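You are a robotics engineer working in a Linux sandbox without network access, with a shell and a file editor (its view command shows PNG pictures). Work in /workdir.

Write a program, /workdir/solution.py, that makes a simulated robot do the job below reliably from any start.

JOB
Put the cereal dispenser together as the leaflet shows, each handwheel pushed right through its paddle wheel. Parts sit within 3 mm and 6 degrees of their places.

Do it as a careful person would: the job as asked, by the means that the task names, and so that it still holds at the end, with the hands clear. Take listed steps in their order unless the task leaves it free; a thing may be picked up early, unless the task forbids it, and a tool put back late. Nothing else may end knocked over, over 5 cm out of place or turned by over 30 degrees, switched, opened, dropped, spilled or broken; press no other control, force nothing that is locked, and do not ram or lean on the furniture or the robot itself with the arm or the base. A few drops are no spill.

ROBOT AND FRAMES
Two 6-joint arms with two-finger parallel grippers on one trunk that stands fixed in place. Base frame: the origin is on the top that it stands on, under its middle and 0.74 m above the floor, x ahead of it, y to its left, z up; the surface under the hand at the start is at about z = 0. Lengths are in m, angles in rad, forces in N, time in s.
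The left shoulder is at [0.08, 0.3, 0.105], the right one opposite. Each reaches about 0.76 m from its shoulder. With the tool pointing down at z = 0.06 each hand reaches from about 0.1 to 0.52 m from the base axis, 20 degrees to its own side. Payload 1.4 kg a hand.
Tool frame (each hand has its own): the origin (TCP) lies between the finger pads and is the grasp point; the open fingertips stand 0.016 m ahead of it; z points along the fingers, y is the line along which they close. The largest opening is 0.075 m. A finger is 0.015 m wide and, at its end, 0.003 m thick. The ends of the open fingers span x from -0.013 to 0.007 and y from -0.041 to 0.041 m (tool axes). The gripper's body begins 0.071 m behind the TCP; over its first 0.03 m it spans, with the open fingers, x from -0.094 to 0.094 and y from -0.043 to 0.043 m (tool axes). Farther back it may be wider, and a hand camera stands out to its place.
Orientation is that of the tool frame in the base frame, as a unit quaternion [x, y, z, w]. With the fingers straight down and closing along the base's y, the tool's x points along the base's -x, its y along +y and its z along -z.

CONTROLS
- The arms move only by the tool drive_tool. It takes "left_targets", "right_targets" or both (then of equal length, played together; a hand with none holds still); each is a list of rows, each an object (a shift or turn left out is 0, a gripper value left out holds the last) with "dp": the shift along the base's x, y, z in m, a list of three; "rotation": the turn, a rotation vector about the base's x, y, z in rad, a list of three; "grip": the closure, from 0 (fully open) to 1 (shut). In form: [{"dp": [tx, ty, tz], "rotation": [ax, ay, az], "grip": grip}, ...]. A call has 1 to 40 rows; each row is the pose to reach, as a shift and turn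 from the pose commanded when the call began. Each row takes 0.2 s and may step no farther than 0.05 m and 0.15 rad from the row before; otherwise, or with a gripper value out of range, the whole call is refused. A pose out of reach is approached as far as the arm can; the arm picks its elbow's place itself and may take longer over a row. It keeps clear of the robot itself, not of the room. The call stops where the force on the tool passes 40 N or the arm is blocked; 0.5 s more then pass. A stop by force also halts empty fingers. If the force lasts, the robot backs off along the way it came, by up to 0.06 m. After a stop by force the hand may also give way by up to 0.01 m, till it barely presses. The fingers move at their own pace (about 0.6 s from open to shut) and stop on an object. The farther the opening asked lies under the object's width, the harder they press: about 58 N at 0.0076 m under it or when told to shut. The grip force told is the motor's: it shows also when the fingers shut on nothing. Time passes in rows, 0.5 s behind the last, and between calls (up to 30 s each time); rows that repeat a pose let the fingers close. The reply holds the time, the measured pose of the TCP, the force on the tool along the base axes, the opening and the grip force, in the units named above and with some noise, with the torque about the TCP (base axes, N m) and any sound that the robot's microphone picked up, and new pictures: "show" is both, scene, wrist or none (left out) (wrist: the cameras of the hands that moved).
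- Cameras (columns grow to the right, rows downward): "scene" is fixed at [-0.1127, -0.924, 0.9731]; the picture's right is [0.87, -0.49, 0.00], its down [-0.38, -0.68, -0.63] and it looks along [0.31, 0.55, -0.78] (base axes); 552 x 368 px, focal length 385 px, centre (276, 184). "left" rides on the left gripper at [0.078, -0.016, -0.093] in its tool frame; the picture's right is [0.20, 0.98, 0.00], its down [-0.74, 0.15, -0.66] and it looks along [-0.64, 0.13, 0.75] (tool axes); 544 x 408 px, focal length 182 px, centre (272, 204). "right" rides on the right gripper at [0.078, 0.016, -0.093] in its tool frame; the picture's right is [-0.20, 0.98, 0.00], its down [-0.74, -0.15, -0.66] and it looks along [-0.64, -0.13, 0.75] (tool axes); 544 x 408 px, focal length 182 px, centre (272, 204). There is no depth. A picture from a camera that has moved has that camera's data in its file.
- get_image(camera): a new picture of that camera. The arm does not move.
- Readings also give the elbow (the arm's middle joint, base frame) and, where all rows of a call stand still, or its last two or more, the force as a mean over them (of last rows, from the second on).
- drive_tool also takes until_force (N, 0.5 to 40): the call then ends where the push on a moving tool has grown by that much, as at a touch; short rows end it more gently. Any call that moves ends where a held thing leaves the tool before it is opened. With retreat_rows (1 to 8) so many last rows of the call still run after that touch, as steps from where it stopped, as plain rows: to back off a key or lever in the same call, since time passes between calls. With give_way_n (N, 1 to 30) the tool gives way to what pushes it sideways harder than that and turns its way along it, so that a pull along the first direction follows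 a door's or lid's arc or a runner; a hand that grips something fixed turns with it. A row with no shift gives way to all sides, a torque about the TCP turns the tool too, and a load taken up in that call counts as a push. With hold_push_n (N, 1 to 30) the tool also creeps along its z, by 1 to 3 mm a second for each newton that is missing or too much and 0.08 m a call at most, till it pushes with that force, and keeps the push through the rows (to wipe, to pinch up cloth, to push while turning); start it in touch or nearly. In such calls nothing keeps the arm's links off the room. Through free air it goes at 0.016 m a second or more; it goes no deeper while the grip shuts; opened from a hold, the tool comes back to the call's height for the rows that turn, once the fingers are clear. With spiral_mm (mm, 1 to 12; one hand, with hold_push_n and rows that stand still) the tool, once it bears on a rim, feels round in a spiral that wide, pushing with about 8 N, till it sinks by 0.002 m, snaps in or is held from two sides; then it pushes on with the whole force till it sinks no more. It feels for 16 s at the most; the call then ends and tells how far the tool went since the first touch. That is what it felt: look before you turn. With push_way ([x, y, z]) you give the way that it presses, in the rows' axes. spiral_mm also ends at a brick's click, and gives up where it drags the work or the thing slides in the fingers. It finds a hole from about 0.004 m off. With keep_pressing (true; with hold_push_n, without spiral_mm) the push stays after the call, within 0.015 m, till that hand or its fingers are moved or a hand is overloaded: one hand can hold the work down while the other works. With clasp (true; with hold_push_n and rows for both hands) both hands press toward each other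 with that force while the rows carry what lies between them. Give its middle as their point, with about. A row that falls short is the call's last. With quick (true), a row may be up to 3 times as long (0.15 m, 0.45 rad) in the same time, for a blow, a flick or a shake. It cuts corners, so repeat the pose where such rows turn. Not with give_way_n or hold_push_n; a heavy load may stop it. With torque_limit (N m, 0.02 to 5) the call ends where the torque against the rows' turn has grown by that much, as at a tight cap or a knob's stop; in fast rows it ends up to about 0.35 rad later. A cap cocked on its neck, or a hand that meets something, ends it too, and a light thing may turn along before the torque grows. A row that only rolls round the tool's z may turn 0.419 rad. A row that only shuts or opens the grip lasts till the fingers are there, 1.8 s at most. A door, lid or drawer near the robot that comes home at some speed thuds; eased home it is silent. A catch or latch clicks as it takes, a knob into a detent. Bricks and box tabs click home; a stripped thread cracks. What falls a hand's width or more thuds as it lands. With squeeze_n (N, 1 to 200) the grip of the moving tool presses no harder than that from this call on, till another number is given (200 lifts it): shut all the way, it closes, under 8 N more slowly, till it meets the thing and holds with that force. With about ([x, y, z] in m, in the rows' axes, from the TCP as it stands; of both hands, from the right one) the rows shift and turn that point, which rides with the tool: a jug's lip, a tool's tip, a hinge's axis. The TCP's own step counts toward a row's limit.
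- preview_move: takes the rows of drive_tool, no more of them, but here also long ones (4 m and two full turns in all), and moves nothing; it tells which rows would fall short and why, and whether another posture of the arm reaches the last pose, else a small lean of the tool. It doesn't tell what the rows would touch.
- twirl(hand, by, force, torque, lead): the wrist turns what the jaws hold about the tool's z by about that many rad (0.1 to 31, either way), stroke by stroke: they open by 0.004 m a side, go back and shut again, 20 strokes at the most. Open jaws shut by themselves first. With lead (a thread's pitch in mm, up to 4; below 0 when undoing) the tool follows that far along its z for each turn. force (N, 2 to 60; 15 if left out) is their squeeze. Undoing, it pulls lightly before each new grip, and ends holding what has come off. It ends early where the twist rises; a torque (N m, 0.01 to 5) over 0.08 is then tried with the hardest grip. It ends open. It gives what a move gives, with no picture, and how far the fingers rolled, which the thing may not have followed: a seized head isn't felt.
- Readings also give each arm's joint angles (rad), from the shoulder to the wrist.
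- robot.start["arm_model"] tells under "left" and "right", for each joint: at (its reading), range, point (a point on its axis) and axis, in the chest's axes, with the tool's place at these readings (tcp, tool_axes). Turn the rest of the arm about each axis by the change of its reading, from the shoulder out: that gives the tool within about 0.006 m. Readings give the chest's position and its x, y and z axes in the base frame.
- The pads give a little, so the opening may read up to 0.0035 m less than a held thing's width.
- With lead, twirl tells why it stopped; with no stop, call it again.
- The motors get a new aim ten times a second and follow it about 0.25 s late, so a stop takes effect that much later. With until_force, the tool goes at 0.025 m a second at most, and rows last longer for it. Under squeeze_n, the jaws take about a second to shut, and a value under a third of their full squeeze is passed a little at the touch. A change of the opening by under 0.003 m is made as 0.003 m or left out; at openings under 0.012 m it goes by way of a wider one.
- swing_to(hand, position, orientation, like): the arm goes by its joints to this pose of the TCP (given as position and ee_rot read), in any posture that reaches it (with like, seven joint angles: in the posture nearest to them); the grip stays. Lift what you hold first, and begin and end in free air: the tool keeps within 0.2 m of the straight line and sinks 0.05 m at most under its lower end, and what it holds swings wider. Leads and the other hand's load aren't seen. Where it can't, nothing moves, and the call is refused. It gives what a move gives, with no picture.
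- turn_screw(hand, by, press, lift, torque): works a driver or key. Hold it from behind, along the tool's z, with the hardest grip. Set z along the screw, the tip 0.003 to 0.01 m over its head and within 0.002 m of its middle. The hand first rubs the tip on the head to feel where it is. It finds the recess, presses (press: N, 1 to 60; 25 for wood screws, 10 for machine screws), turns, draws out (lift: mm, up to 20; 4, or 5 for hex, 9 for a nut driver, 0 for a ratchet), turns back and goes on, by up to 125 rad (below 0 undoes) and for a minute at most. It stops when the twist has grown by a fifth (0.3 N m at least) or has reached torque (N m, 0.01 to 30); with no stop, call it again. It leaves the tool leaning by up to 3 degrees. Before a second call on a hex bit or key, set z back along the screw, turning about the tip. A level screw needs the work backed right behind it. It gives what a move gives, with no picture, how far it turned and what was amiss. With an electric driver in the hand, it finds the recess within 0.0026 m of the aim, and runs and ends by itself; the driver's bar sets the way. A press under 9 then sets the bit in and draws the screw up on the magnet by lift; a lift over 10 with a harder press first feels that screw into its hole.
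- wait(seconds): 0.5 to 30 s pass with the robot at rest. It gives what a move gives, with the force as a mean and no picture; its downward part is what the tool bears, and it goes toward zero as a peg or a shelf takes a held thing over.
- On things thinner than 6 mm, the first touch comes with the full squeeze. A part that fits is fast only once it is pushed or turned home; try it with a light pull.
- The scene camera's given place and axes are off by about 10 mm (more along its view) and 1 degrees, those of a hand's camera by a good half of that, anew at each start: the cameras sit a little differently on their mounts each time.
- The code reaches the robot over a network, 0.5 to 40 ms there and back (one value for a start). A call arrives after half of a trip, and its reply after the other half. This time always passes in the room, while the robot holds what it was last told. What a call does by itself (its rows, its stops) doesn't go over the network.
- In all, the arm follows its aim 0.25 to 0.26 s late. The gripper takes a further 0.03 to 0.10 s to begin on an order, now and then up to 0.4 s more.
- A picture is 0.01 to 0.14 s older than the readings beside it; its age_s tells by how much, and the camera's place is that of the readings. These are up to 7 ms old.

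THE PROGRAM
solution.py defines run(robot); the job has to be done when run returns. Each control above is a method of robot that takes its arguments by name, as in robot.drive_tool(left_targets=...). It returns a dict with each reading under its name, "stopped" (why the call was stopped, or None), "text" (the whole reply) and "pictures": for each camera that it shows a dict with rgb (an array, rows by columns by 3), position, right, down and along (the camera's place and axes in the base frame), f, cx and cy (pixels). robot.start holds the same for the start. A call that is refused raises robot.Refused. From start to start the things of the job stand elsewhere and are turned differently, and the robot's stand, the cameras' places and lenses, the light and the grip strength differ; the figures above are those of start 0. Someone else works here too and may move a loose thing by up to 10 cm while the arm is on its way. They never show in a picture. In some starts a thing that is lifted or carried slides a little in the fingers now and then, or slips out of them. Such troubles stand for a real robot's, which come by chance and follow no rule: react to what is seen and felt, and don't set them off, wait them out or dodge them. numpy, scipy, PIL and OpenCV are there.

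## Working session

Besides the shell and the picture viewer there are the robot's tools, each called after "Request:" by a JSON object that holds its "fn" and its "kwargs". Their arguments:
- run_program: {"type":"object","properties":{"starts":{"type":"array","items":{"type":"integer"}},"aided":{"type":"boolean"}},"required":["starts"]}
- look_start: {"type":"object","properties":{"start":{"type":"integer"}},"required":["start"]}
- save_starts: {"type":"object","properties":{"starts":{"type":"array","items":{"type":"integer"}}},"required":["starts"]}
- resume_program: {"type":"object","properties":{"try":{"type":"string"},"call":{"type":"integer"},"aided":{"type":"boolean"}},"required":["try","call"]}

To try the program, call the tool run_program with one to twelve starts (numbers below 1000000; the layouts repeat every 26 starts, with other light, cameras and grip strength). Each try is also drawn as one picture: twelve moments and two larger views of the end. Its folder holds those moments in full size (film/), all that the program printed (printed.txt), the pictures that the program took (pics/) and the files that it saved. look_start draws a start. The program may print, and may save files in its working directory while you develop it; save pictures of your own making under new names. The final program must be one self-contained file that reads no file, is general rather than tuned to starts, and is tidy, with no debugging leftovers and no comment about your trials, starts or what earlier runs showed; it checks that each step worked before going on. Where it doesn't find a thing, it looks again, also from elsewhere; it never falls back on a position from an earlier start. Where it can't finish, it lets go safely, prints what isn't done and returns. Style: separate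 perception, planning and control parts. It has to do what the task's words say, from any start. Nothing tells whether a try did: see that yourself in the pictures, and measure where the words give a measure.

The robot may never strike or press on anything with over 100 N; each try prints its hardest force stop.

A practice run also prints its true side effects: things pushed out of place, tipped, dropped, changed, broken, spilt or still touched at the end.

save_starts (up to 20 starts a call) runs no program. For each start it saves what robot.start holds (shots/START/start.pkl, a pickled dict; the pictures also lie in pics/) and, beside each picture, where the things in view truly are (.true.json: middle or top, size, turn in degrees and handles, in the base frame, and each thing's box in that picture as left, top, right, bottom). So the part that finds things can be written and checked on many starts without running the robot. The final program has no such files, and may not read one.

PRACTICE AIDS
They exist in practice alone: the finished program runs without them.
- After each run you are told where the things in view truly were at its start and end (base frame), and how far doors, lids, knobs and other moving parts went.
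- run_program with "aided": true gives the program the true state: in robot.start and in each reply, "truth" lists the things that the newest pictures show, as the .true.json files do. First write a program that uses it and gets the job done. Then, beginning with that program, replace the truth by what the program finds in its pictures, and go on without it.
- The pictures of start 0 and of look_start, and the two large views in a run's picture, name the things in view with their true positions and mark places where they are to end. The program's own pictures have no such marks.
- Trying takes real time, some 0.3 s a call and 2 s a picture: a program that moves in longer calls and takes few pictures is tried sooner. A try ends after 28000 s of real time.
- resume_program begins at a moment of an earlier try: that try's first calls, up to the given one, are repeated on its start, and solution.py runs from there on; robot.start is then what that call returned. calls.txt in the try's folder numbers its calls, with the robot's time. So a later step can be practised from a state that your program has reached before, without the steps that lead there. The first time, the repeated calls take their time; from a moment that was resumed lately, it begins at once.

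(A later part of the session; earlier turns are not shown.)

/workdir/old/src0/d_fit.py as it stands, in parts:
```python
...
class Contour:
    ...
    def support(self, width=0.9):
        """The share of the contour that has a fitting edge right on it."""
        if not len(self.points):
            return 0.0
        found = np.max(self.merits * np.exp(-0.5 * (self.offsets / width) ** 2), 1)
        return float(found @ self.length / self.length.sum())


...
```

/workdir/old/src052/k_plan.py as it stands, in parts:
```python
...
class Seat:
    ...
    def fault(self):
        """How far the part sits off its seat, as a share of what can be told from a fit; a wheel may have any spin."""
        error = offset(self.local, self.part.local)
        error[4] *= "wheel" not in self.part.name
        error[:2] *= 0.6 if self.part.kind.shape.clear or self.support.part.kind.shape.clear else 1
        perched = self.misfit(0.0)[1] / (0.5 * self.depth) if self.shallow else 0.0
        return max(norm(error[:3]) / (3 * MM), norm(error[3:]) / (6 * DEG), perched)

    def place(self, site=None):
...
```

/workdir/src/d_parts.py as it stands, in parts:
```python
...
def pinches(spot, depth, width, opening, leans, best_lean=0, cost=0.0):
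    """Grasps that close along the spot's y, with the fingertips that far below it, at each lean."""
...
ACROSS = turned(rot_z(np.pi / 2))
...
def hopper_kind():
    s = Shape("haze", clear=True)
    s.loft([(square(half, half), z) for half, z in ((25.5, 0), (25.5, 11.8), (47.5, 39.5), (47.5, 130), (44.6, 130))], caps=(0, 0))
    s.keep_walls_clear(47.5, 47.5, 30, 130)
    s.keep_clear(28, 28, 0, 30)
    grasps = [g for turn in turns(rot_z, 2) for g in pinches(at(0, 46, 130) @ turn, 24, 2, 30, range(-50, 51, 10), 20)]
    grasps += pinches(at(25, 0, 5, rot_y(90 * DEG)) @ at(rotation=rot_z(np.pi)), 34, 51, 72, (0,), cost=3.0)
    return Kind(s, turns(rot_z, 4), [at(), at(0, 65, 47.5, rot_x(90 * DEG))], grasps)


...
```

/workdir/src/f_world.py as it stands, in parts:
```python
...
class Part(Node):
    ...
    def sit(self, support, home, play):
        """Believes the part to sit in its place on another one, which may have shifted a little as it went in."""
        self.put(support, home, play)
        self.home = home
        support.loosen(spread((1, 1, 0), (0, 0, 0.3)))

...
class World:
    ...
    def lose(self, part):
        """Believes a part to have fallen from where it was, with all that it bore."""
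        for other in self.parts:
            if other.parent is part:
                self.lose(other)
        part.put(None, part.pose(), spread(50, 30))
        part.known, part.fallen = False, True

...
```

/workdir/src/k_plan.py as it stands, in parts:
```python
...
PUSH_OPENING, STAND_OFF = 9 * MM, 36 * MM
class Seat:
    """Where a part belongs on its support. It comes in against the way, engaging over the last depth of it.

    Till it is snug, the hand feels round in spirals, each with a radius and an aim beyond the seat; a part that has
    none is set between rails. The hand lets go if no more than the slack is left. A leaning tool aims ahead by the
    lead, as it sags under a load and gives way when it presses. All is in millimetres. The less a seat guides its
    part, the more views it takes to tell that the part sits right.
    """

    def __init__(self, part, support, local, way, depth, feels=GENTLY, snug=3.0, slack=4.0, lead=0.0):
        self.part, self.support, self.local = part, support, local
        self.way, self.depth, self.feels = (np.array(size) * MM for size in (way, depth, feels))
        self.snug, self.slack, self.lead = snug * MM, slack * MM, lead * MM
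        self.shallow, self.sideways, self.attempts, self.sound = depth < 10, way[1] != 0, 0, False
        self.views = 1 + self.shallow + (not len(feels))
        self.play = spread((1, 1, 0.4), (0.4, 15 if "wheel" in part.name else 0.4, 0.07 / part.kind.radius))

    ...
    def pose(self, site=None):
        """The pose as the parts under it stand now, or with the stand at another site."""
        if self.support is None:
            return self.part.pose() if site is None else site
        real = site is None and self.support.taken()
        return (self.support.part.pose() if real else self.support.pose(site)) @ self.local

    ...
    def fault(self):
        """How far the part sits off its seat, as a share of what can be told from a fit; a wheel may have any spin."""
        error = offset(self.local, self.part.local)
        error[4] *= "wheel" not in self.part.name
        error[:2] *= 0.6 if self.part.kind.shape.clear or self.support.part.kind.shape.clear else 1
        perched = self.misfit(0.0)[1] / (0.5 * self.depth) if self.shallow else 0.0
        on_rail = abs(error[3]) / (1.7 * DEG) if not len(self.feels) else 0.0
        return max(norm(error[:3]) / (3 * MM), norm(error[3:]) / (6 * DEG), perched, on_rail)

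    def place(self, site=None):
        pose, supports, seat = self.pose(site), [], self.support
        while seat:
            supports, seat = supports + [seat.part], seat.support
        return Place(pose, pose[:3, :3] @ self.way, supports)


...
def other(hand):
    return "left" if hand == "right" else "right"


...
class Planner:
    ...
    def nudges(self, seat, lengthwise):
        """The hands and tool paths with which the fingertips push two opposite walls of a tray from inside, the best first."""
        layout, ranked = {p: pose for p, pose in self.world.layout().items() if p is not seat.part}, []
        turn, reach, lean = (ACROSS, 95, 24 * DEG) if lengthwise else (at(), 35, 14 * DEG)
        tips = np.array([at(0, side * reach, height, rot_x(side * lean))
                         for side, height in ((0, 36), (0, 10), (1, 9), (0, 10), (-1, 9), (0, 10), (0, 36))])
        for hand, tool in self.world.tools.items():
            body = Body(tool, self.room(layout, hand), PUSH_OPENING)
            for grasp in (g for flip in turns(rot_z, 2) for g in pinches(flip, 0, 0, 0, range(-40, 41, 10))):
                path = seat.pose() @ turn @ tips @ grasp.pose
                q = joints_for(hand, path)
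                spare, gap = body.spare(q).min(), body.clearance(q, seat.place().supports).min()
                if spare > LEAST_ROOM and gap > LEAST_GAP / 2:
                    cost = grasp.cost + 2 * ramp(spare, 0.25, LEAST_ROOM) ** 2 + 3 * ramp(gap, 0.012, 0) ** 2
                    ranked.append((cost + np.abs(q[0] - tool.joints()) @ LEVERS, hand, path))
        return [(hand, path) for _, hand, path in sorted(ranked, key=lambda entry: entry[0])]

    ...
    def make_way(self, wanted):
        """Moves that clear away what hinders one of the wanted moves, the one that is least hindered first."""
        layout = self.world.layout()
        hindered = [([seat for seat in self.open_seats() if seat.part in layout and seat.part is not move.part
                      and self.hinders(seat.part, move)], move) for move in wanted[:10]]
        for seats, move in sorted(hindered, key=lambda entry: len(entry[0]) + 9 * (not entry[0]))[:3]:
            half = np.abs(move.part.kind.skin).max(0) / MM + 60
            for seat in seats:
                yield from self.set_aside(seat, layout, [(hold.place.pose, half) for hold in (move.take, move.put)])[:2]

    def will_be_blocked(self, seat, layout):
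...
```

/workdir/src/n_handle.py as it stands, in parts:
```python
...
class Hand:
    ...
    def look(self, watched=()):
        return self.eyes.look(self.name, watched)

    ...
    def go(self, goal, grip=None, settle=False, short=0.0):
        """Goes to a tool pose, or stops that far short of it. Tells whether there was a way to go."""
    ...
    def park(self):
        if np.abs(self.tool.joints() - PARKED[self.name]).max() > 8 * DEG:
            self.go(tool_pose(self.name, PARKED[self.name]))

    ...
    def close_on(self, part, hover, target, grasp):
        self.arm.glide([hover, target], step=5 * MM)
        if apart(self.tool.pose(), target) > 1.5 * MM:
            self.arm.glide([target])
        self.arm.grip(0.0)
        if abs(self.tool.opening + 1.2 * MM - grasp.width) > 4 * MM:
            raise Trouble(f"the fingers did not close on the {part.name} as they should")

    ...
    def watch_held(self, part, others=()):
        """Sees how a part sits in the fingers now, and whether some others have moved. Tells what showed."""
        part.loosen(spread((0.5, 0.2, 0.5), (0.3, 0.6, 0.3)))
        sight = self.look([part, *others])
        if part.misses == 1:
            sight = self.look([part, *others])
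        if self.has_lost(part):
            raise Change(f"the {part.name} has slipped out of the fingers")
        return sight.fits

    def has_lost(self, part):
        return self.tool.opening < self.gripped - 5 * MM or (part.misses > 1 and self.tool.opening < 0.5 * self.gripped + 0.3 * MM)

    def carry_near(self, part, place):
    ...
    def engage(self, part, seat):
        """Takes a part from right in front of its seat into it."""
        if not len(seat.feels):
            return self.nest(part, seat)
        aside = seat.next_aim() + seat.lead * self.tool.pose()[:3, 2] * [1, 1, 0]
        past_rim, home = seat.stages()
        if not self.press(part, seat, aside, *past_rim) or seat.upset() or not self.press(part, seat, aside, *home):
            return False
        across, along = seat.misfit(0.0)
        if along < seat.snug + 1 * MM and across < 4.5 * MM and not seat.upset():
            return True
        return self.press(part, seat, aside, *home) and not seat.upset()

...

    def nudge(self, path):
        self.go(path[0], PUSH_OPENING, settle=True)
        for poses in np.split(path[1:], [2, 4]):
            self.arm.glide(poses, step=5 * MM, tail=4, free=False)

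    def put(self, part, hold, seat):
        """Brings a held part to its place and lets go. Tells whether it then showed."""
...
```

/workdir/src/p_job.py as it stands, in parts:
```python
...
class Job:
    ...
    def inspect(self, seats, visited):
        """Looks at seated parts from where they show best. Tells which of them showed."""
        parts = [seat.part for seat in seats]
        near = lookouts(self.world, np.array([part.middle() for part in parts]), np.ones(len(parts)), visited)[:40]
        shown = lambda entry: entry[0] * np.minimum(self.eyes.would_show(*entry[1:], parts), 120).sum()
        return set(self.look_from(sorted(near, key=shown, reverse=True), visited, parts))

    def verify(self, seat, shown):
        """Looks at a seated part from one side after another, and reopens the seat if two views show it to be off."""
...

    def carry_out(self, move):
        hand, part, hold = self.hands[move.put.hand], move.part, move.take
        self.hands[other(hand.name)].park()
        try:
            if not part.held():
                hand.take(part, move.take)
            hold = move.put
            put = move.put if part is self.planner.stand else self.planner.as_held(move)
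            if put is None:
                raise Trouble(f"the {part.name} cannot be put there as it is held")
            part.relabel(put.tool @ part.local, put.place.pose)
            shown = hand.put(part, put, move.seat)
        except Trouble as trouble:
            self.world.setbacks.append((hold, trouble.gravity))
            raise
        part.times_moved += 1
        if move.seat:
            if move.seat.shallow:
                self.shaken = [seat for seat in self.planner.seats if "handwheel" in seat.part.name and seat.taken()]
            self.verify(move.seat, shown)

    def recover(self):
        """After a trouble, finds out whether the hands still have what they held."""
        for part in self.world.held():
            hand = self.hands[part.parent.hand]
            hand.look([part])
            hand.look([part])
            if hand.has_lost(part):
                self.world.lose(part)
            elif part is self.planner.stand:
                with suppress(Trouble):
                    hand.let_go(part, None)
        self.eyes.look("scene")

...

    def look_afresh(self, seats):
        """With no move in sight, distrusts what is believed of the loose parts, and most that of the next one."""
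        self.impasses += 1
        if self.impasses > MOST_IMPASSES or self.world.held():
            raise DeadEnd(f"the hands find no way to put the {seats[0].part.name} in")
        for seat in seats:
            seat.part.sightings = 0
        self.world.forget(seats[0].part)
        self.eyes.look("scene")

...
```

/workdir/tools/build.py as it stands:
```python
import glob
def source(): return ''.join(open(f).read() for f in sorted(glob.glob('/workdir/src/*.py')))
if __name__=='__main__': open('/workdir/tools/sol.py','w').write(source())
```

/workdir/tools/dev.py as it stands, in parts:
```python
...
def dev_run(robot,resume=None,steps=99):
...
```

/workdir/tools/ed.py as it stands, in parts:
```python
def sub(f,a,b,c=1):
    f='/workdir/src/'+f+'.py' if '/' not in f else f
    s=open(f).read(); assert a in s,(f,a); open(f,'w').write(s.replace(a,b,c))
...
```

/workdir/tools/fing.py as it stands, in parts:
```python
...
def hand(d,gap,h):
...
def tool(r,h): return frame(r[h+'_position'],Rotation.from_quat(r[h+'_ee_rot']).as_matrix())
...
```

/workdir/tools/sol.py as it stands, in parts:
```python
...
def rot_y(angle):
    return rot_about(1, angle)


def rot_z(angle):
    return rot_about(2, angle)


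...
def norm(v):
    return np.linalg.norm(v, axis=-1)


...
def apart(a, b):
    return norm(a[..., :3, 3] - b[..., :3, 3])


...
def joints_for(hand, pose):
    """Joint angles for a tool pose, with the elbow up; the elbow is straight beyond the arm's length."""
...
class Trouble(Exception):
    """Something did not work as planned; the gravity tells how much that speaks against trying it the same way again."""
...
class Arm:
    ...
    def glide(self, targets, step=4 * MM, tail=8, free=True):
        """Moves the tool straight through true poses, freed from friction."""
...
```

```bash
cd /workdir; for s in 305 322 323 309 315 317 318 319 320 324; do echo == $s; grep -A14 -m1 "verify tr" runs/060_start$s*/log.txt | grep -E "verify|misfit|DONE|TROUBLE" | cut -c1-150 | head -8; done; cat src/g_sight.py | sed -n 1,140p
```

```text
== 305
 86   207   verify tr True 0.08
 86   207    misfit@0 0.6 0.2 [-0.2  0.2  0.   0.1 -0.2  0.2]
 88   210    misfit@0 0.9 0.2 [-0.1  0.5  0.   0.1 -0.2  0.2]
 90   214    misfit@0 7.7 7.8 [ 5.6  2.3  4.5 -1.1 -3.3  1.3]
 92   219    misfit@0 1.0 3.3 [ 0.5  0.8  1.5  3.3  0.7 -0.1]
 92   219 TROUBLE the tray does not sit right T [ 0. -0. 26.] yaw 181 tilt 0 z [0.016, 0.036] bel [1. 0. 2.] st [0.28, -0.128]
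== 322
 84   170   verify tr True 0.35
 84   170    misfit@0 0.6 0.9 [-0.5  0.4  0.7  0.3  0.   0. ]
 86   177    misfit@0 0.6 1.0 [ 0.   0.5  0.9 -0.2  0.1 -0. ]
 88   182    misfit@0 4.1 5.2 [ 0.7  1.8  1.9 -2.5 -2.8  1.1]
 90   185    misfit@0 1.2 0.8 [-0.7  0.9  0.2 -1.2  0.2 -0. ]
 92   190    misfit@0 3.4 5.2 [ 1.9  2.   2.4 -3.  -2.   0.3]
 92   190 TROUBLE the tray does not sit right T [-1.  1. 26.] yaw 180 tilt 0 z [0.016, 0.036] bel [3. 2. 2.] st [0.304, -0.296]
== 323
166   303   verify tr True 0.31
166   303    misfit@0 0.7 0.8 [ 0.5  0.1  0.6  0.4 -0.1  0.1]
168   309    misfit@0 0.9 0.8 [ 0.3  0.3  0.6  0.3 -0.1  0.3]
170   314    misfit@0 4.0 4.8 [ 2.9  1.4  3.8 -0.3 -0.9  0.5]
173   328    misfit@0 1.6 0.8 [-0.2  0.1 -0.2  0.3  1.1  0.7]
176   341    misfit@0 1.6 1.2 [ 0.1  0.4 -0.3  1.8  1.   0.6]
176   341 TROUBLE the tray does not sit right T [-0.1  1.  26. ] yaw 181 tilt 0 z [0.016, 0.036] bel [ 0. -1. -0.] st [0.219, -0.207]
== 309
120   231   verify tr True 0.36
120   231    misfit@0 1.5 0.9 [-0.1  0.8  0.5  0.4 -0.3 -0.4]
122   234    misfit@0 1.7 1.0 [-0.1  1.   0.5  0.5 -0.4 -0.4]
124   239    misfit@0 1.2 1.1 [-0.1  0.8  0.7  0.4 -0.3 -0.2]
124   239   DONE tray [-0.1  0.8  0.7  0.4 -0.3 -0.2] T [-0.8  1.2 26. ] yaw 180 tilt 0 z [0.016, 0.036] bel [ 1. -0.  1.] st [0.286, -0.179]
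== 315
 90   187   verify tr True 0.26
 90   187    misfit@0 0.4 0.6 [ 0.3 -0.1  0.4  0.4 -0.1 -0.1]
 92   191    misfit@0 0.4 0.7 [ 0.4 -0.1  0.4  0.3 -0.2 -0. ]
 94   194    misfit@0 0.3 0.6 [ 0.3  0.   0.4  0.2 -0.2  0. ]
 94   194   DONE tray [ 0.3  0.   0.4  0.2 -0.2  0. ] T [ 0.  0. 26.] yaw 180 tilt 0 z [0.016, 0.036] bel [ 0. -0.  0.] st [0.259, -0.162]
== 317
163   359   verify tr True 0.34
163   359    misfit@0 1.2 0.6 [-0.1  1.   0.2 -0.3  0.4  0.1]
165   363    misfit@0 1.4 0.2 [-0.2  0.8 -0.2 -0.6  0.2  0.3]
167   366    misfit@0 1.2 0.3 [-0.   0.7 -0.1 -0.5  0.3  0.3]
167   366   DONE tray [-0.   0.7 -0.1 -0.5  0.3  0.3] T [-1.   0.1 26. ] yaw 0 tilt 0 z [0.016, 0.036] bel [ 1.  1. -0.] st [0.315, -0.317]
== 318
 76   151   verify tr True 0.32
 76   151    misfit@0 1.9 0.5 [-0.9 -0.4  0.1  0.1 -0.4 -0.6]
 78   157    misfit@0 1.8 0.4 [-0.6  0.1 -0.  -0.1 -0.4 -0.8]
 80   163    misfit@0 1.9 0.4 [-0.6  0.3 -0.1 -0.1 -0.5 -0.7]
 80   163   DONE tray [-0.6  0.3 -0.1 -0.1 -0.5 -0.7] T [ 0.  0. 26.] yaw 180 tilt 0 z [0.016, 0.036] bel [-1.  0. -0.] st [0.323, -0.276]
== 319
118   252   verify tr True 0.41
118   252    misfit@0 1.2 0.6 [ 1.2  0.   0.3  0.2 -0.2  0. ]
120   258    misfit@0 1.1 0.6 [ 1.   0.3  0.4  0.  -0.2  0. ]
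122   264    misfit@0 1.3 0.5 [ 1.1  0.5  0.1  0.1 -0.3 -0. ]
122   264   DONE tray [ 1.1  0.5  0.1  0.1 -0.3 -0. ] T [ 1.  0. 26.] yaw 180 tilt 0 z [0.016, 0.036] bel [0. 0. 0.] st [0.285, -0.175]
== 320
122   229   verify tr True 0.13
122   229    misfit@0 1.0 0.1 [ 0.2  0.3 -0.  -0.  -0.1  0.4]
124   233    misfit@0 0.9 0.1 [ 0.1  0.2 -0.1  0.1 -0.1  0.3]
126   237    misfit@0 0.8 0.3 [-0.1  0.2  0.   0.1 -0.3  0.3]
126   237   DONE tray [-0.1  0.2  0.   0.1 -0.3  0.3] T [ 0.  0. 26.] yaw 0 tilt 0 z [0.016, 0.036] bel [-0.  0.  0.] st [0.314, -0.207]
== 324
112   235   verify tr True 0.16
112   235    misfit@0 0.4 0.4 [-0.   0.2  0.1 -0.  -0.3  0.1]
114   241    misfit@0 0.5 0.4 [-0.1  0.3  0.1  0.  -0.3  0.1]
116   246    misfit@0 0.7 0.5 [-0.2  0.4  0.1 -0.1 -0.4  0.1]
116   246   DONE tray [-0.2  0.4  0.1 -0.1 -0.4  0.1] T [-0.  0. 26.] yaw 181 tilt 0 z [0.016, 0.036] bel [-0.  0.  0.] st [0.313, -0.212]


# ======================================================================================
# Perception: following and finding the parts in a picture
# ======================================================================================

TABLE_LOW, TABLE_HIGH = np.array([-0.06, -0.92]), np.array([0.6, 0.41])
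LEAFLET_X, LEAFLET_Y = 0.47, -0.25
FIT_FLOOR, FINGER_FLOOR = spread(0.2, 0.12), spread(0.5, 1.0)
STRAYS = {"held": [spread((3, 0.4, 3), (0.7, 5, 0.7)), spread((7, 1, 7), (2.5, 14, 2.5))],
          "lying": [spread((3, 3, 0.3), (0.3, 0.3, 3)), spread((10, 10, 0.3), (0.3, 0.3, 10))],
          "seated": [spread(2, 3), spread(6, 8)]}
ENOUGH_SUPPORT = {"haze": 0.3, "steel": 0.33}


def open_table(spots):
    """Whether places on the table are clear of the robot's trunk and of where the leaflet stands."""
    behind = (spots[..., 0] > LEAFLET_X) & (spots[..., 1] > LEAFLET_Y)
    return np.all((spots > TABLE_LOW) & (spots < TABLE_HIGH), -1) & (norm(spots) > 0.07) & ~behind


def convincing(fit, strictness=1.0):
    enough = ENOUGH_SUPPORT.get(fit.shape.colour, 0.33) * strictness
    return fit.size >= 14 and fit.support >= enough and not fit.unproven.any()


class Sight:
    """One picture, from the scene camera or a hand's."""

    def __init__(self, world, name, picture):
        self.world, self.name, self.view, self.camera = world, name, View(picture), world.cameras[name]
        self.tool = world.tools.get(name)
        self.fits = {}

    def seen(self, pose):
        return inverse(self.camera.pose()) @ pose

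    def calibrate_mount(self):
        """Learns from the fingers' outline how the camera sits on its gripper; it is least sure along its view."""
        believed, fingers = self.camera.local, finger_shape(self.name, self.tool.opening)
        held = [Screen(part.kind.shape, self.seen(part.pose())) for part in self.world.known() if part.parent is self.tool]
        deviation = np.sqrt(np.diag(self.world.belief.covariance)[self.camera.slots][2])
        tries = []
        for depth in (0, -1.8, 1.8) if deviation > 3 * MM else (0,):
            self.camera.local = believed @ frame(depth * deviation * UP)
            twists = self.tool.twists() - adjoint(self.camera.local) @ self.camera.twists()
            doubt = self.world.belief.doubt(twists, FINGER_FLOOR)
            tries.append((Fit(self.view, fingers, inverse(self.camera.local), doubt, held), self.camera.local, twists))
        fit, local, twists = max(tries, key=lambda entry: entry[0].evidence)
        self.camera.local = local if convincing(fit, 1.3) else believed
        if convincing(fit, 1.3):
            self.world.belief.learn(twists, fit, FINGER_FLOOR)
        return fit

    def mask_robot(self, cell=4):
        view, balls = self.view, []
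        for hand, tool in self.world.tools.items():
            centres, radii = arm_balls(hand, tool.joints(), tool.opening)
            balls += list(np.c_[centres, radii + 9 * MM][-len(LINK_RADII) if hand == self.name else 0:])
            balls += [np.r_[arm_chain(hand, tool.joints())[0][1], 0.075], np.r_[arm_root(hand) - 0.06 * UP, 0.055]]
        centres, radii = carry(self.seen(at()), np.array(balls)[:, :3]), np.array(balls)[:, 3]
        rays = unit(view.rays(np.mgrid[0:view.size[0]:cell, 0:view.size[1]:cell].T + cell / 2)).astype(np.float32)
        along = rays @ centres.T.astype(np.float32)
        touched = (along > 0) & (along ** 2 > norm(centres) ** 2 - radii ** 2) & (norm(centres) > 1.05 * radii)
        depths = np.where(touched, along * rays[..., 2:], 9.0).min(-1).astype(np.float32)
        depths = cv2.resize(depths, view.size, interpolation=cv2.INTER_NEAREST)
        if self.tool:
            gripper = np.zeros(depths.shape, np.uint8)
            view.paint(gripper, carry(inverse(self.camera.local), finger_shape(self.name, self.tool.opening).triangles), 1)
            depths[cv2.dilate(gripper, np.ones((3, 3), np.uint8)) > 0] = 0
        view.cover_with(depths)

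    def in_view(self, part):
        """Roughly how many pixels across the part looks, or 0 if it is out of the picture."""
        middle = carry(self.seen(part.pose()), part.kind.middle)
        slack = np.arcsin(min(part.kind.radius / norm(middle), 1))
        inside = np.all(np.arctan2(np.abs(middle[:2]), middle[2]) < np.arctan(self.view.size / 2 / self.view.f) + slack)
        return 2 * self.view.f * slack * inside

    def screens(self, part):
        mine = carry(self.seen(part.pose()), part.kind.middle)
        found = []
        for other in self.world.known():
            pose = self.seen(other.pose())
            middle = carry(pose, other.kind.middle)
            gap = norm(unit(middle) - unit(mine)) - other.kind.radius / norm(middle) - part.kind.radius / norm(mine)
            if other is not part and gap < 0.1 and not (part.kind.shape.clear and other.kind is part.kind and other.parent is None):
                found.append(Screen(other.kind.shape, pose))
        return found

    def errors(self, part):
        """The twist of a part against the camera for each of the belief's errors."""
        return part.twists() - adjoint(inverse(self.seen(part.pose()))) @ self.camera.twists()

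    def fit(self, part, stray=np.zeros(6), aligned=False):
        doubt = self.world.belief.doubt(self.errors(part), FIT_FLOOR) + part.looseness(stray)
        fit = Fit(self.view, part.kind.shape, self.seen(part.pose()), doubt, self.screens(part), aligned)
        fit.unproven &= not part.seated()
        return fit

    def learn(self, part, fit):
        self.world.belief.learn(self.errors(part), fit, FIT_FLOOR)
        self.fits[part] = fit
        part.credit += fit.evidence
        if self.tool:
            part.misses, part.sightings = 0, part.sightings + 1
        if part.name == "chute" and not part.seated():
            self.check_holes(part)

    def check_holes(self, chute):
        """A chute looks alike from all four sides but for the holes in two walls, which break their even shading."""
        pose = self.seen(chute.pose())
        screens = [Screen(chute.kind.shape, pose)] + self.screens(chute)
        x, z = np.mgrid[-14:15:2, -10:11:2].reshape(2, -1)
        core, smooth = np.hypot(x, z) < 5, np.c_[x ** 0, x, z, x * x, x * z, z * z]
        for k, turn in enumerate(turns(rot_z, 4)):
            for face, rough, weight in ((29.1, 0.06, 1.0), (25.8, 0.13, 0.4)):
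                spots = carry(pose @ turn, np.c_[x, np.full(len(x), face), HOLE_Z + z] * MM)
                shown, pixels = self.view.shows(spots), self.view.pixels(spots)
                for screen in screens:
                    shown[shown] = ~screen.hides(spots[shown])
                sharpness = np.linalg.svd(np.linalg.lstsq(smooth[:, :3], pixels, rcond=None)[0][1:])[1][1]
                if shown[core].all() and shown.mean() > 0.7 and sharpness > 0.22:
                    shades = self.view.sample(self.view.logs, pixels)
                    uneven = norm(shades - smooth @ np.linalg.lstsq(smooth[shown], shades[shown], rcond=None)[0])[core]
                    vote = 2 * ramp(np.log(np.sqrt(np.mean(uneven ** 2)) / rough + 1e-6), -0.6, 0.6) - 1
                    chute.holes_seen += (-1) ** k * vote * weight * min(sharpness / 0.6, 1)
        if chute.holes_seen < 0:
            chute.turn_axes(ACROSS)
            chute.holes_seen *= -1

    def strays(self, part, fit):
        """Ways in which a part may have moved: its pose against its parent, the doubt of that, and how unlikely it is."""
        here, (near, far) = part.local, STRAYS["held" if part.held() else "seated" if part.parent else "lying"]
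        found = [(here, near, 1), (here, far, 2)] + [(part.home, 0.4 * near, 1)] * part.seated()
        if part.held():
            down = unit(-part.parent.pose()[2, :3] * [1, 0, 1])
            found += [(shifted(here, down * slide * MM), 0.4 * near, 1) for slide in (4, 8)]
        if part.held() and not convincing(fit):
            found += [(turned(rot_y(angle * DEG)) @ here, far, 3) for angle in (-50, -25, 25, 50)]
```

```bash
cd /workdir; cat > /tmp/e1.py <<'EOF'
exec(open('/workdir/tools/ed.py').read())
K,N,J,D='src/k_plan.py','src/n_handle.py','src/p_job.py','src/d_parts.py'
sub(K,"(ACROSS, 95, 24 * DEG) if lengthwise else (at(), 35, 14 * DEG)","(ACROSS, 97.5, 24 * DEG) if lengthwise else (at(), 37.5, 14 * DEG)")
sub(K,'"""The hands and tool paths with which the fingertips push two opposite walls of a tray from inside, the best first."""',
      '"""Hands and tool paths, in a tray\'s axes, that push two opposite walls of it from inside, the best first."""')
sub(K,"""                path = seat.pose() @ turn @ tips @ grasp.pose
                q = joints_for(hand, path)
""","""                path = turn @ tips @ grasp.pose
                q = joints_for(hand, seat.pose() @ path)
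""")
sub(K,"""    lead, as it sags under a load and gives way when it presses. All is in millimetres. The less a seat guides its
    part, the more views it takes to tell that the part sits right.
""","""    lead, as it sags under a load and gives way when it presses. All is in millimetres. As a part may perch on the
    rim of a shallow seat, it takes two views to tell that it sits right there.
""")
sub(K,"""        self.shallow, self.sideways, self.attempts, self.sound = depth < 10, way[1] != 0, 0, False
        self.views = 1 + self.shallow + (not len(feels))
""","""        self.shallow, self.sideways, self.railed = depth < 10, way[1] != 0, not feels
        self.views, self.attempts, self.sound = 1 + (self.shallow and not self.railed), 0, False
""")
sub(K,"""        error[:2] *= 0.6 if self.part.kind.shape.clear or self.support.part.kind.shape.clear else 1
""","""        error[:2] *= 0.6 if self.shallow else 1
""")
sub(K,"""        on_rail = abs(error[3]) / (1.7 * DEG) if not len(self.feels) else 0.0
        return max(norm(error[:3]) / (3 * MM), norm(error[3:]) / (6 * DEG), perched, on_rail)
""","""        return max(norm(error[:3]) / (3 * MM), norm(error[3:]) / (6 * DEG), perched)
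""")
sub(N,"        if not len(seat.feels):\n","        if seat.railed:\n")
sub(N,"""    def nudge(self, path):
        self.go(path[0], PUSH_OPENING, settle=True)
        for poses in np.split(path[1:], [2, 4]):
            self.arm.glide(poses, step=5 * MM, tail=4, free=False)
""","""    def nudge(self, seat, path):
        \"\"\"Pushes a seated part about with the fingertips, along a path in its axes. Tells whether it then showed.\"\"\"
        self.go(seat.pose() @ path[0], PUSH_OPENING, settle=True)
        self.look([seat.part])
        for poses in np.split(path[1:], [2, 4]):
            self.arm.glide(seat.pose() @ poses, step=5 * MM, tail=4, free=False)
        seat.part.sit(seat.support.part, seat.local, seat.play)
        return seat.part in self.look([seat.part]).fits
""")
sub(N,"if abs(self.tool.opening + 1.2 * MM - grasp.width) > 4 * MM:","if abs(self.tool.opening + 1.2 * MM - grasp.width) > 4 * MM or self.tool.opening < 0.4 * grasp.width:")
sub(N,"""    def has_lost(self, part):
        return self.tool.opening < self.gripped - 5 * MM or (part.misses > 1 and self.tool.opening < 0.5 * self.gripped + 0.3 * MM)
""","""    def is_empty(self):
        return self.tool.opening < max(self.gripped - 5 * MM, 0.4 * self.gripped)
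""")
sub(N,"if self.has_lost(part):","if self.is_empty():")
sub(J,"if hand.has_lost(part):","if hand.is_empty():")
sub(J,"""    def carry_out(self, move):
""","""    def bed_in(self, seat):
        \"\"\"Pushes a part to and fro, so that an edge that has stayed on a rail drops off it. Tells whether it then showed.\"\"\"
        shown = False
        for lengthwise in (False, True, False):
            for name, path in self.planner.nudges(seat, lengthwise)[:1]:
                with suppress(Trouble):
                    self.hands[other(name)].park()
                    shown = self.hands[name].nudge(seat, path)
        return shown

    def carry_out(self, move):
""")
sub(J,"""            self.verify(move.seat, shown)

""","""            self.verify(move.seat, self.bed_in(move.seat) if move.seat.railed else shown)
        elif apart(part.pose(), put.place.pose) > 0.03:
            self.world.setbacks.append((move.put, Trouble.gravity))

""")
sub(J,"""    def look_afresh(self, seats):
""","""    def has_fallen_in(self, seat):
        \"\"\"Looks whether a part that is nowhere on the table has fallen into its seat.\"\"\"
        part, visited = seat.part, []
        part.sit(seat.support.part, seat.local, 2 * seat.play)
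        if not any(part in self.inspect([seat], visited) for _ in range(3)):
            self.world.lose(part)
        return part.known

    def look_afresh(self, seats):
""")
sub(J,"""        for seat in seats:
            seat.part.sightings = 0
""","""        if self.planner.stand.known and not seats[0].part.known and self.has_fallen_in(seats[0]):
            self.verify(seats[0], self.bed_in(seats[0]) if seats[0].railed else True)
            return
        for seat in seats:
            seat.part.sightings = 0
""")
sub('src/f_world.py',"""        self.home = home
        support""","""        self.home, self.known, self.misses = home, True, 0
        support""")
sub(D,"""    grasps += pinches(at(25, 0, 5, rot_y(90 * DEG)) @ at(rotation=rot_z(np.pi)), 34, 51, 72, (0,), cost=3.0)
""","")
EOF
python3 /tmp/e1.py; grep -n "misses" src/*.py; sed -n 140,299p src/g_sight.py
```

```text
src/e_fit.py:270:        misses = self.targets[rows] - (tries @ self.slopes[rows].T)[..., None]
src/e_fit.py:271:        return self.contour.merits[rows] * np.exp(-0.5 * (misses / width) ** 2)
src/f_world.py:121:        self.misses = self.sightings = self.credit = self.holes_seen = self.times_moved = 0
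src/f_world.py:137:        self.known, self.misses = True, 0
src/f_world.py:142:        self.home, self.known, self.misses = home, True, 0
src/f_world.py:207:        others = [other for other in self.known() if other is not part and not other.held() and not other.misses]
src/f_world.py:238:        return [part for part in parts if not part.known or part.misses and part.parent is None or part.sightings < 1 + part.kind.shape.clear]
src/g_sight.py:106:            part.misses, part.sightings = 0, part.sightings + 1
src/g_sight.py:179:            part.misses += 1
src/g_sight.py:243:        best, before = None, (part.parent, part.local, part.known, part.misses, self.world.belief.covariance.copy())
src/g_sight.py:252:        part.parent, part.local, part.known, part.misses, self.world.belief.covariance = before
src/g_sight.py:291:                part.misses = 0
src/g_sight.py:292:            astray = part.known and part.misses and part.parent is None and part not in sight.fits
src/g_sight.py:296:                    if part.known and part.misses > 1 and sight.tool:
src/k_plan.py:99:        """Whether the support has been pushed out of true, as a light one is by a shaft that misses its hole."""
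src/n_handle.py:54:        if part.misses or not part.known:
src/n_handle.py:105:        if part.misses == 1:
src/n_handle.py:145:                if part.misses > 1:
src/p_job.py:81:        if not shown and part.misses > 2:
            found += [(turned(rot_y(angle * DEG)) @ here, far, 3) for angle in (-50, -25, 25, 50)]
        if fit.support > 0.2 and (part.held() or not part.kind.shape.clear):
            slides = [here @ frame(axis * slide * MM) for axis in np.eye(3)[fit.unproven] for slide in range(-96, 97, 12)]
            fixed = 1 if part.held() else 2
            found += [(pose, near, 2) for pose in slides if abs(pose[fixed, 3] - here[fixed, 3]) < 0.3 * apart(pose, here)]
        return found

    def track_stray(self, part, fit):
        """Takes the part to have moved if that suits the picture clearly better, along the unproven axes if there are any."""
        merit = (lambda tried: tried.proofs[fit.unproven].min()) if fit.unproven.any() else lambda tried: tried.evidence
        here = part.local
        best, least = (here, np.zeros(6)), max(merit(fit), 0)
        for part.local, stray, unlikely in self.strays(part, fit):
            if part.parent is None and apart(part.local, here) > 0.02 and not self.world.has_room(part):
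                continue
            moved = self.fit(part, stray)
            same_size = min(fit.size / max(moved.size, 1), 1) if convincing(fit, 1.15) else 1
            weighed = (same_size * merit(moved) - 1 - 2 * unlikely) / (1 + 0.12 * unlikely)
            if convincing(moved, 1.15) and moved.size > (80 if part.kind.shape.clear else 30) and weighed > least:
                best, least = (part.local, stray), weighed
        part.local = best[0]
        part.loosen(best[1])
        return self.fit(part) if best[1].any() else fit

    def follow(self, part, watched):
        """Corrects the belief by where the part shows. A watched one, or a loose one that fits badly, may have moved."""
        fit = self.fit(part)
        plain, poor = fit.size > 40 and fit.contour.share_seen > 0.45, not convincing(fit, 1.15)
        if part.seated():
            doubted = watched and (part.suspect or not self.world.bears(part)) and (poor or not part.kind.shape.clear)
        else:
            doubted = watched or plain and poor
        if doubted:
            fit = self.track_stray(part, fit)
        if self.tool:
            part.belied = fit.size > 40 and not convincing(fit, 0.7)
        if convincing(fit, 0.88 if part.seated() and part.kind.shape.clear and fit.size > 150 else 1.0):
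            self.learn(part, fit)
        elif plain:
            part.misses += 1
            part.credit -= 0.2 * fit.size
        return fit

    def unexplained(self, colour, part):
        """The pixels of this colour that belong to neither the robot nor another known part."""
        taken = (self.view.cover < 0.25).astype(np.uint8)
        for other in self.world.known():
            if other is not part and other in self.fits and (other.kind is part.kind or not other.kind.shape.clear):
                self.view.paint(taken, carry(self.seen(other.pose()), other.kind.shape.triangles), 1)
        taken = cv2.dilate(taken, np.ones((5, 5), np.uint8))
        return (self.view.colours[colour] > 0.5) & (taken == 0) & (self.view.cover > 8)

    def on_table(self, pixels, height):
        pose = self.camera.pose()
        rays = self.view.rays(pixels) @ pose[:3, :3].T
        return pose[:3, 3] + rays * ((height - pose[2, 3]) / np.minimum(rays[..., 2:], -1e-3))

    def seeds(self, part, colour, height):
        """Places at that height over the table where a patch of the colour shows."""
        mask = self.unexplained(colour, part)
        spots = self.on_table(np.c_[columns, rows], height)[:, :2]
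        mask[rows, columns] = open_table(spots)
        scale = lambda spot: self.view.f / carry(self.seen(at()), spot)[..., 2].clip(0.05)
        if colour == "haze":
            grid = np.mgrid[0.08:0.57:0.045, -0.8:0.35:0.045, height:1:9].reshape(3, -1).T
            grid = grid[self.view.shows(carry(self.seen(at()), grid)) & (scale(grid) > 270) & open_table(grid[:, :2])]
            pixels = self.view.pixels(carry(self.seen(at()), grid))
            if not len(grid):
                return []
            filled = self.view.sample(cv2.blur(mask.astype(np.float32), (21, 21)), pixels)
            return [grid[k] for k in np.argsort(-filled)[:24] if filled[k] > 0.25]
        _, _, stats, centres = cv2.connectedComponentsWithStats(mask.astype(np.uint8))
        spots = self.on_table(centres[1:], height)
        areas = stats[1:, cv2.CC_STAT_AREA] / scale(spots) ** 2
        fitting = (areas > 1e-4) & (areas < 6 * part.kind.radius ** 2) & (stats[1:, cv2.CC_STAT_AREA] > 15)
        return [spots[k] for k in np.argsort(-areas) if fitting[k]][:6]

    def guesses(self, part, lies):
        """Poses in which the part might lie by the patches of its colour, the likeliest first."""
        kind, ranked = part.kind, []
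        step = np.clip(0.012 / kind.radius, 6 * DEG, 20 * DEG)
        for lie in lies:
            for colour, mark in kind.marks:
                mark = carry(lie, mark)
                for seed in self.seeds(part, colour, mark[2]):
                    distance = carry(self.seen(at()), seed)[2]
                    shifts = shift_grid(np.clip(self.view.f * min(0.5 * kind.radius, 0.03) / distance, 5, 40), 9)
                    best = (0.0, None)
                    for yaw in kind.headings(lie, step):
                        pose = frame(seed - rot_z(yaw) @ mark, rot_z(yaw)) @ lie
                        contour = Contour(self.view, kind.shape, self.seen(pose), [], 50)
                        if contour.share_seen > 0.3 and len(contour.points) > 10:
                            scores = contour.likeness(shifts) / np.sqrt(contour.length.sum())
                            if scores.max() > best[0]:
                                pixel = self.view.pixels(carry(self.seen(at()), seed)) + shifts[scores.argmax()]
                                best = (scores.max(), shifted(pose, self.on_table(pixel, mark[2]) - seed))
                    if best[1] is not None:
                        ranked.append(best)
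        return [pose for _, pose in sorted(ranked, key=lambda guess: -guess[0])]

    def find(self, part, lies):
        """Looks all over the picture for a part that is not where it was believed to be."""
        best, before = None, (part.parent, part.local, part.known, part.misses, self.world.belief.covariance.copy())
        for guess in self.guesses(part, lies)[:2 + len(lies)]:
            part.lay(guess, 8, 6)
            mistaken = not self.tool and any(kind is part.kind and apart(pose, guess) < 0.04 for kind, pose in self.world.bare_spots)
            if not mistaken and self.world.has_room(part):
                fit = self.fit(part, aligned=True)
                likely = convincing(fit, 1.2) and fit.contour.share_seen > 0.3
                if likely and open_table((self.camera.pose() @ fit.pose)[:2, 3]) and (best is None or fit.evidence > best[0].evidence):
                    best = (fit, guess)
        part.parent, part.local, part.known, part.misses, self.world.belief.covariance = before
        if best:
            part.lay(best[1], 100, 30)
            part.sightings = part.credit = part.holes_seen = 0
            self.learn(part, best[0])
        return best is not None


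class Eyes:
    """Takes pictures and keeps the belief about the parts up to date."""

    def __init__(self, robot, world):
        self.robot, self.world, self.views = robot, world, {}

    def would_show(self, hand, tool, parts):
        """How much of each of these parts' edges a hand's camera would see from a tool pose."""
        mount = self.world.cameras[hand].local
        poses = {part: inverse(mount) @ (part.local if part.parent is self.world.tools[hand] else inverse(tool) @ part.pose())
                 for part in self.world.known() if part.parent or part in parts}
        screens = {part: Screen(part.kind.shape, pose) for part, pose in poses.items()}
        return np.array([Contour(self.views[hand], part.kind.shape, poses[part],
                                 [screens[other] for other in screens if other is not part], 40).length.sum() for part in parts])

    def look(self, camera, watched=()):
        return self.study(camera, self.robot.get_image(camera=camera)["pictures"][camera], watched)

    def study(self, camera, picture, watched=()):
        sight = Sight(self.world, camera, picture)
        if sight.tool:
            sight.calibrate_mount()
        sight.mask_robot()
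        self.views[camera] = sight.view
        faint = lambda part: part.kind.shape.colour in ENOUGH_SUPPORT
        for part in sorted(self.world.known(), key=lambda part: (part in watched, faint(part), -sight.in_view(part))):
            if sight.in_view(part) > 15 and (sight.tool or not part.kind.shape.clear):
                sight.follow(part, part in watched)
        absent = set()
        for part in sorted(self.world.parts, key=lambda part: (faint(part), not part.known)):
            if any(other.parent is part for other in sight.fits):
                part.misses = 0
            astray = part.known and part.misses and part.parent is None and part not in sight.fits
            if (astray or not part.known) and (sight.tool or not part.kind.shape.clear):
                if part.kind in absent or not sight.find(part, part.kind.lies if part.fallen else part.kind.lies[:1]):
                    absent.add(part.kind)
                    if part.known and part.misses > 1 and sight.tool:
                        self.world.forget(part)
        self.world.drop_doubles()
        return sight
```

```bash
cd /workdir; python3 tools/build.py; ls runs/060_start323*/cp_* | head -12; cat > solution.py <<'EOF'
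exec(open('/workdir/tools/dev.py').read())
def run(robot): dev_run(robot,('060_start323',55),3)
EOF
sed -n 1,200p runs/060_start323*/log.txt | grep -E "MOVE|DONE|TROUBLE|CHECK" | cut -c1-170 | head -20
```

```text
runs/060_start323/cp_100.pkl
runs/060_start323/cp_120.pkl
runs/060_start323/cp_140.pkl
runs/060_start323/cp_17.pkl
runs/060_start323/cp_177.pkl
runs/060_start323/cp_204.pkl
runs/060_start323/cp_210.pkl
runs/060_start323/cp_231.pkl
runs/060_start323/cp_257.pkl
runs/060_start323/cp_287.pkl
runs/060_start323/cp_305.pkl
runs/060_start323/cp_328.pkl
 17    33 CHECKPOINT 
 17    33 MOVE hopper right 3.7 [ 0.44 -0.58] [ 34.  17.  86.  49. 104.  27.] [-42.  24.  77.  47.  91.   2.] plan 9s
 36    78   DONE hopper  T [369.1 233.1  65. ] yaw -43 tilt 0 z [0.0, 0.13] bel [ 0. -1. -3.] st [0.212, -0.204]
 36    78 CHECKPOINT 
 36    78 MOVE hopper right 4.0 [ 0.38 -0.74] [  9.  -1. 112.  28.  91.   1.] [-50.  32.  70.  37.  86.  -4.] plan 0s
 55   117   DONE hopper  T [531.8 186.1  65. ] yaw -42 tilt 0 z [0.0, 0.13] bel [ 3. -2. -3.] st [0.212, -0.204]
 55   117 CHECKPOINT 
 55   117 MOVE stand right 0.7 [ 0.31 -0.18] [ 57.  -2. 113.  58. 107.  58.] [ 47.  11.  99.  55. 104.  45.] plan 0s
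 78   155   DONE stand  T [ 0.  0. 65.] yaw 0 tilt 0 z [0.0, 0.13] bel [ 0. -0.  2.] st [0.218, -0.206]
 78   155 CHECKPOINT 
 78   155 MOVE stand right 0.7 [ 0.31 -0.18] [ 56.  -3. 113.  57. 106.  55.] [ 47.  11.  99.  55. 104.  45.] plan 0s
100   188   DONE stand  T [ 0.  0. 65.] yaw 0 tilt 0 z [0.0, 0.13] bel [ 0. -0.  2.] st [0.218, -0.206]
100   188 CHECKPOINT 
100   188 MOVE stand right 0.7 [ 0.31 -0.18] [ 56.  -3. 113.  57. 106.  55.] [ 47.  11.  99.  55. 104.  45.] plan 0s
120   218   DONE stand  T [ 0.  0. 65.] yaw 0 tilt 0 z [0.0, 0.13] bel [ 0. -0.  2.] st [0.218, -0.206]
120   218 CHECKPOINT 
120   218 MOVE stand right 0.7 [ 0.31 -0.18] [ 56.  -3. 113.  57. 106.  55.] [ 47.  11.  99.  55. 104.  45.] plan 0s
140   248   DONE stand  T [ 0.  0. 65.] yaw 0 tilt 0 z [0.0, 0.13] bel [-0. -0.  2.] st [0.219, -0.207]
140   248 CHECKPOINT 
140   248 MOVE tray right 0.2 seat [-61.  21. 102.  55.  90. -62.] [ 47. -15. 136.  57.  90. -43.] plan 1s
```

Request:
{"fn": "resume_program", "kwargs": {"try": "060_start323", "call": 55, "aided": true}}

```text
start 323: the program ran to its end; ended at 372 s after 103 calls; force stops 0; side effects: none; picture: runs/068_start323/film.png
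truly, at the start (base frame, m): dispenser stand middle [0.212, -0.204, 0.065], turned -95.0 degrees; crumb tray middle [0.162, -0.656, 0.01], turned -2.0 degrees; dispenser bridge middle [0.286, 0.292, 0.006], turned -21.0 degrees; dispenser chute middle [0.166, -0.004, 0.033], turned -111.0 degrees; orange handwheel middle [0.217, 0.162, 0.017], turned -90.0 degrees; cereal hopper middle [0.414, -0.05, 0.065], turned -89.0 degrees; orange hopper lid middle [0.381, 0.12, 0.016], turned -116.0 degrees; dispenser chute middle [0.123, -0.422, 0.033], turned -109.0 degrees; paddle wheel middle [0.219, -0.49, 0.019], turned -93.0 degrees; green handwheel middle [0.217, -0.562, 0.017], turned -90.0 degrees; cereal hopper middle [0.437, -0.297, 0.065], turned -84.0 degrees; green hopper lid middle [0.342, -0.445, 0.016], turned -57.0 degrees; dispenser leaflet middle [0.588, 0.128, 0.133], turned -89.0 degrees
truly, at the end (base frame, m): dispenser stand middle [0.291, -0.195, 0.065], turned -94.0 degrees; crumb tray middle [0.29, -0.196, 0.026], turned 86.0 degrees; dispenser bridge middle [0.102, 0.098, 0.006], turned -12.0 degrees; dispenser chute middle [0.166, -0.004, 0.033], turned -111.0 degrees; paddle wheel middle [0.279, 0.014, 0.019], turned -100.0 degrees; orange handwheel middle [0.217, 0.162, 0.017], turned -90.0 degrees; cereal hopper middle [0.412, -0.592, 0.065], turned -138.0 degrees; orange hopper lid middle [0.381, 0.12, 0.016], turned -116.0 degrees; dispenser chute middle [0.123, -0.422, 0.033], turned -109.0 degrees; paddle wheel middle [0.219, -0.49, 0.019], turned -93.0 degrees; green handwheel middle [0.217, -0.562, 0.017], turned -90.0 degrees; cereal hopper middle [0.351, -0.75, 0.065], turned -137.0 degrees; green hopper lid middle [0.342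, -0.445, 0.016], turned -57.0 degrees
```

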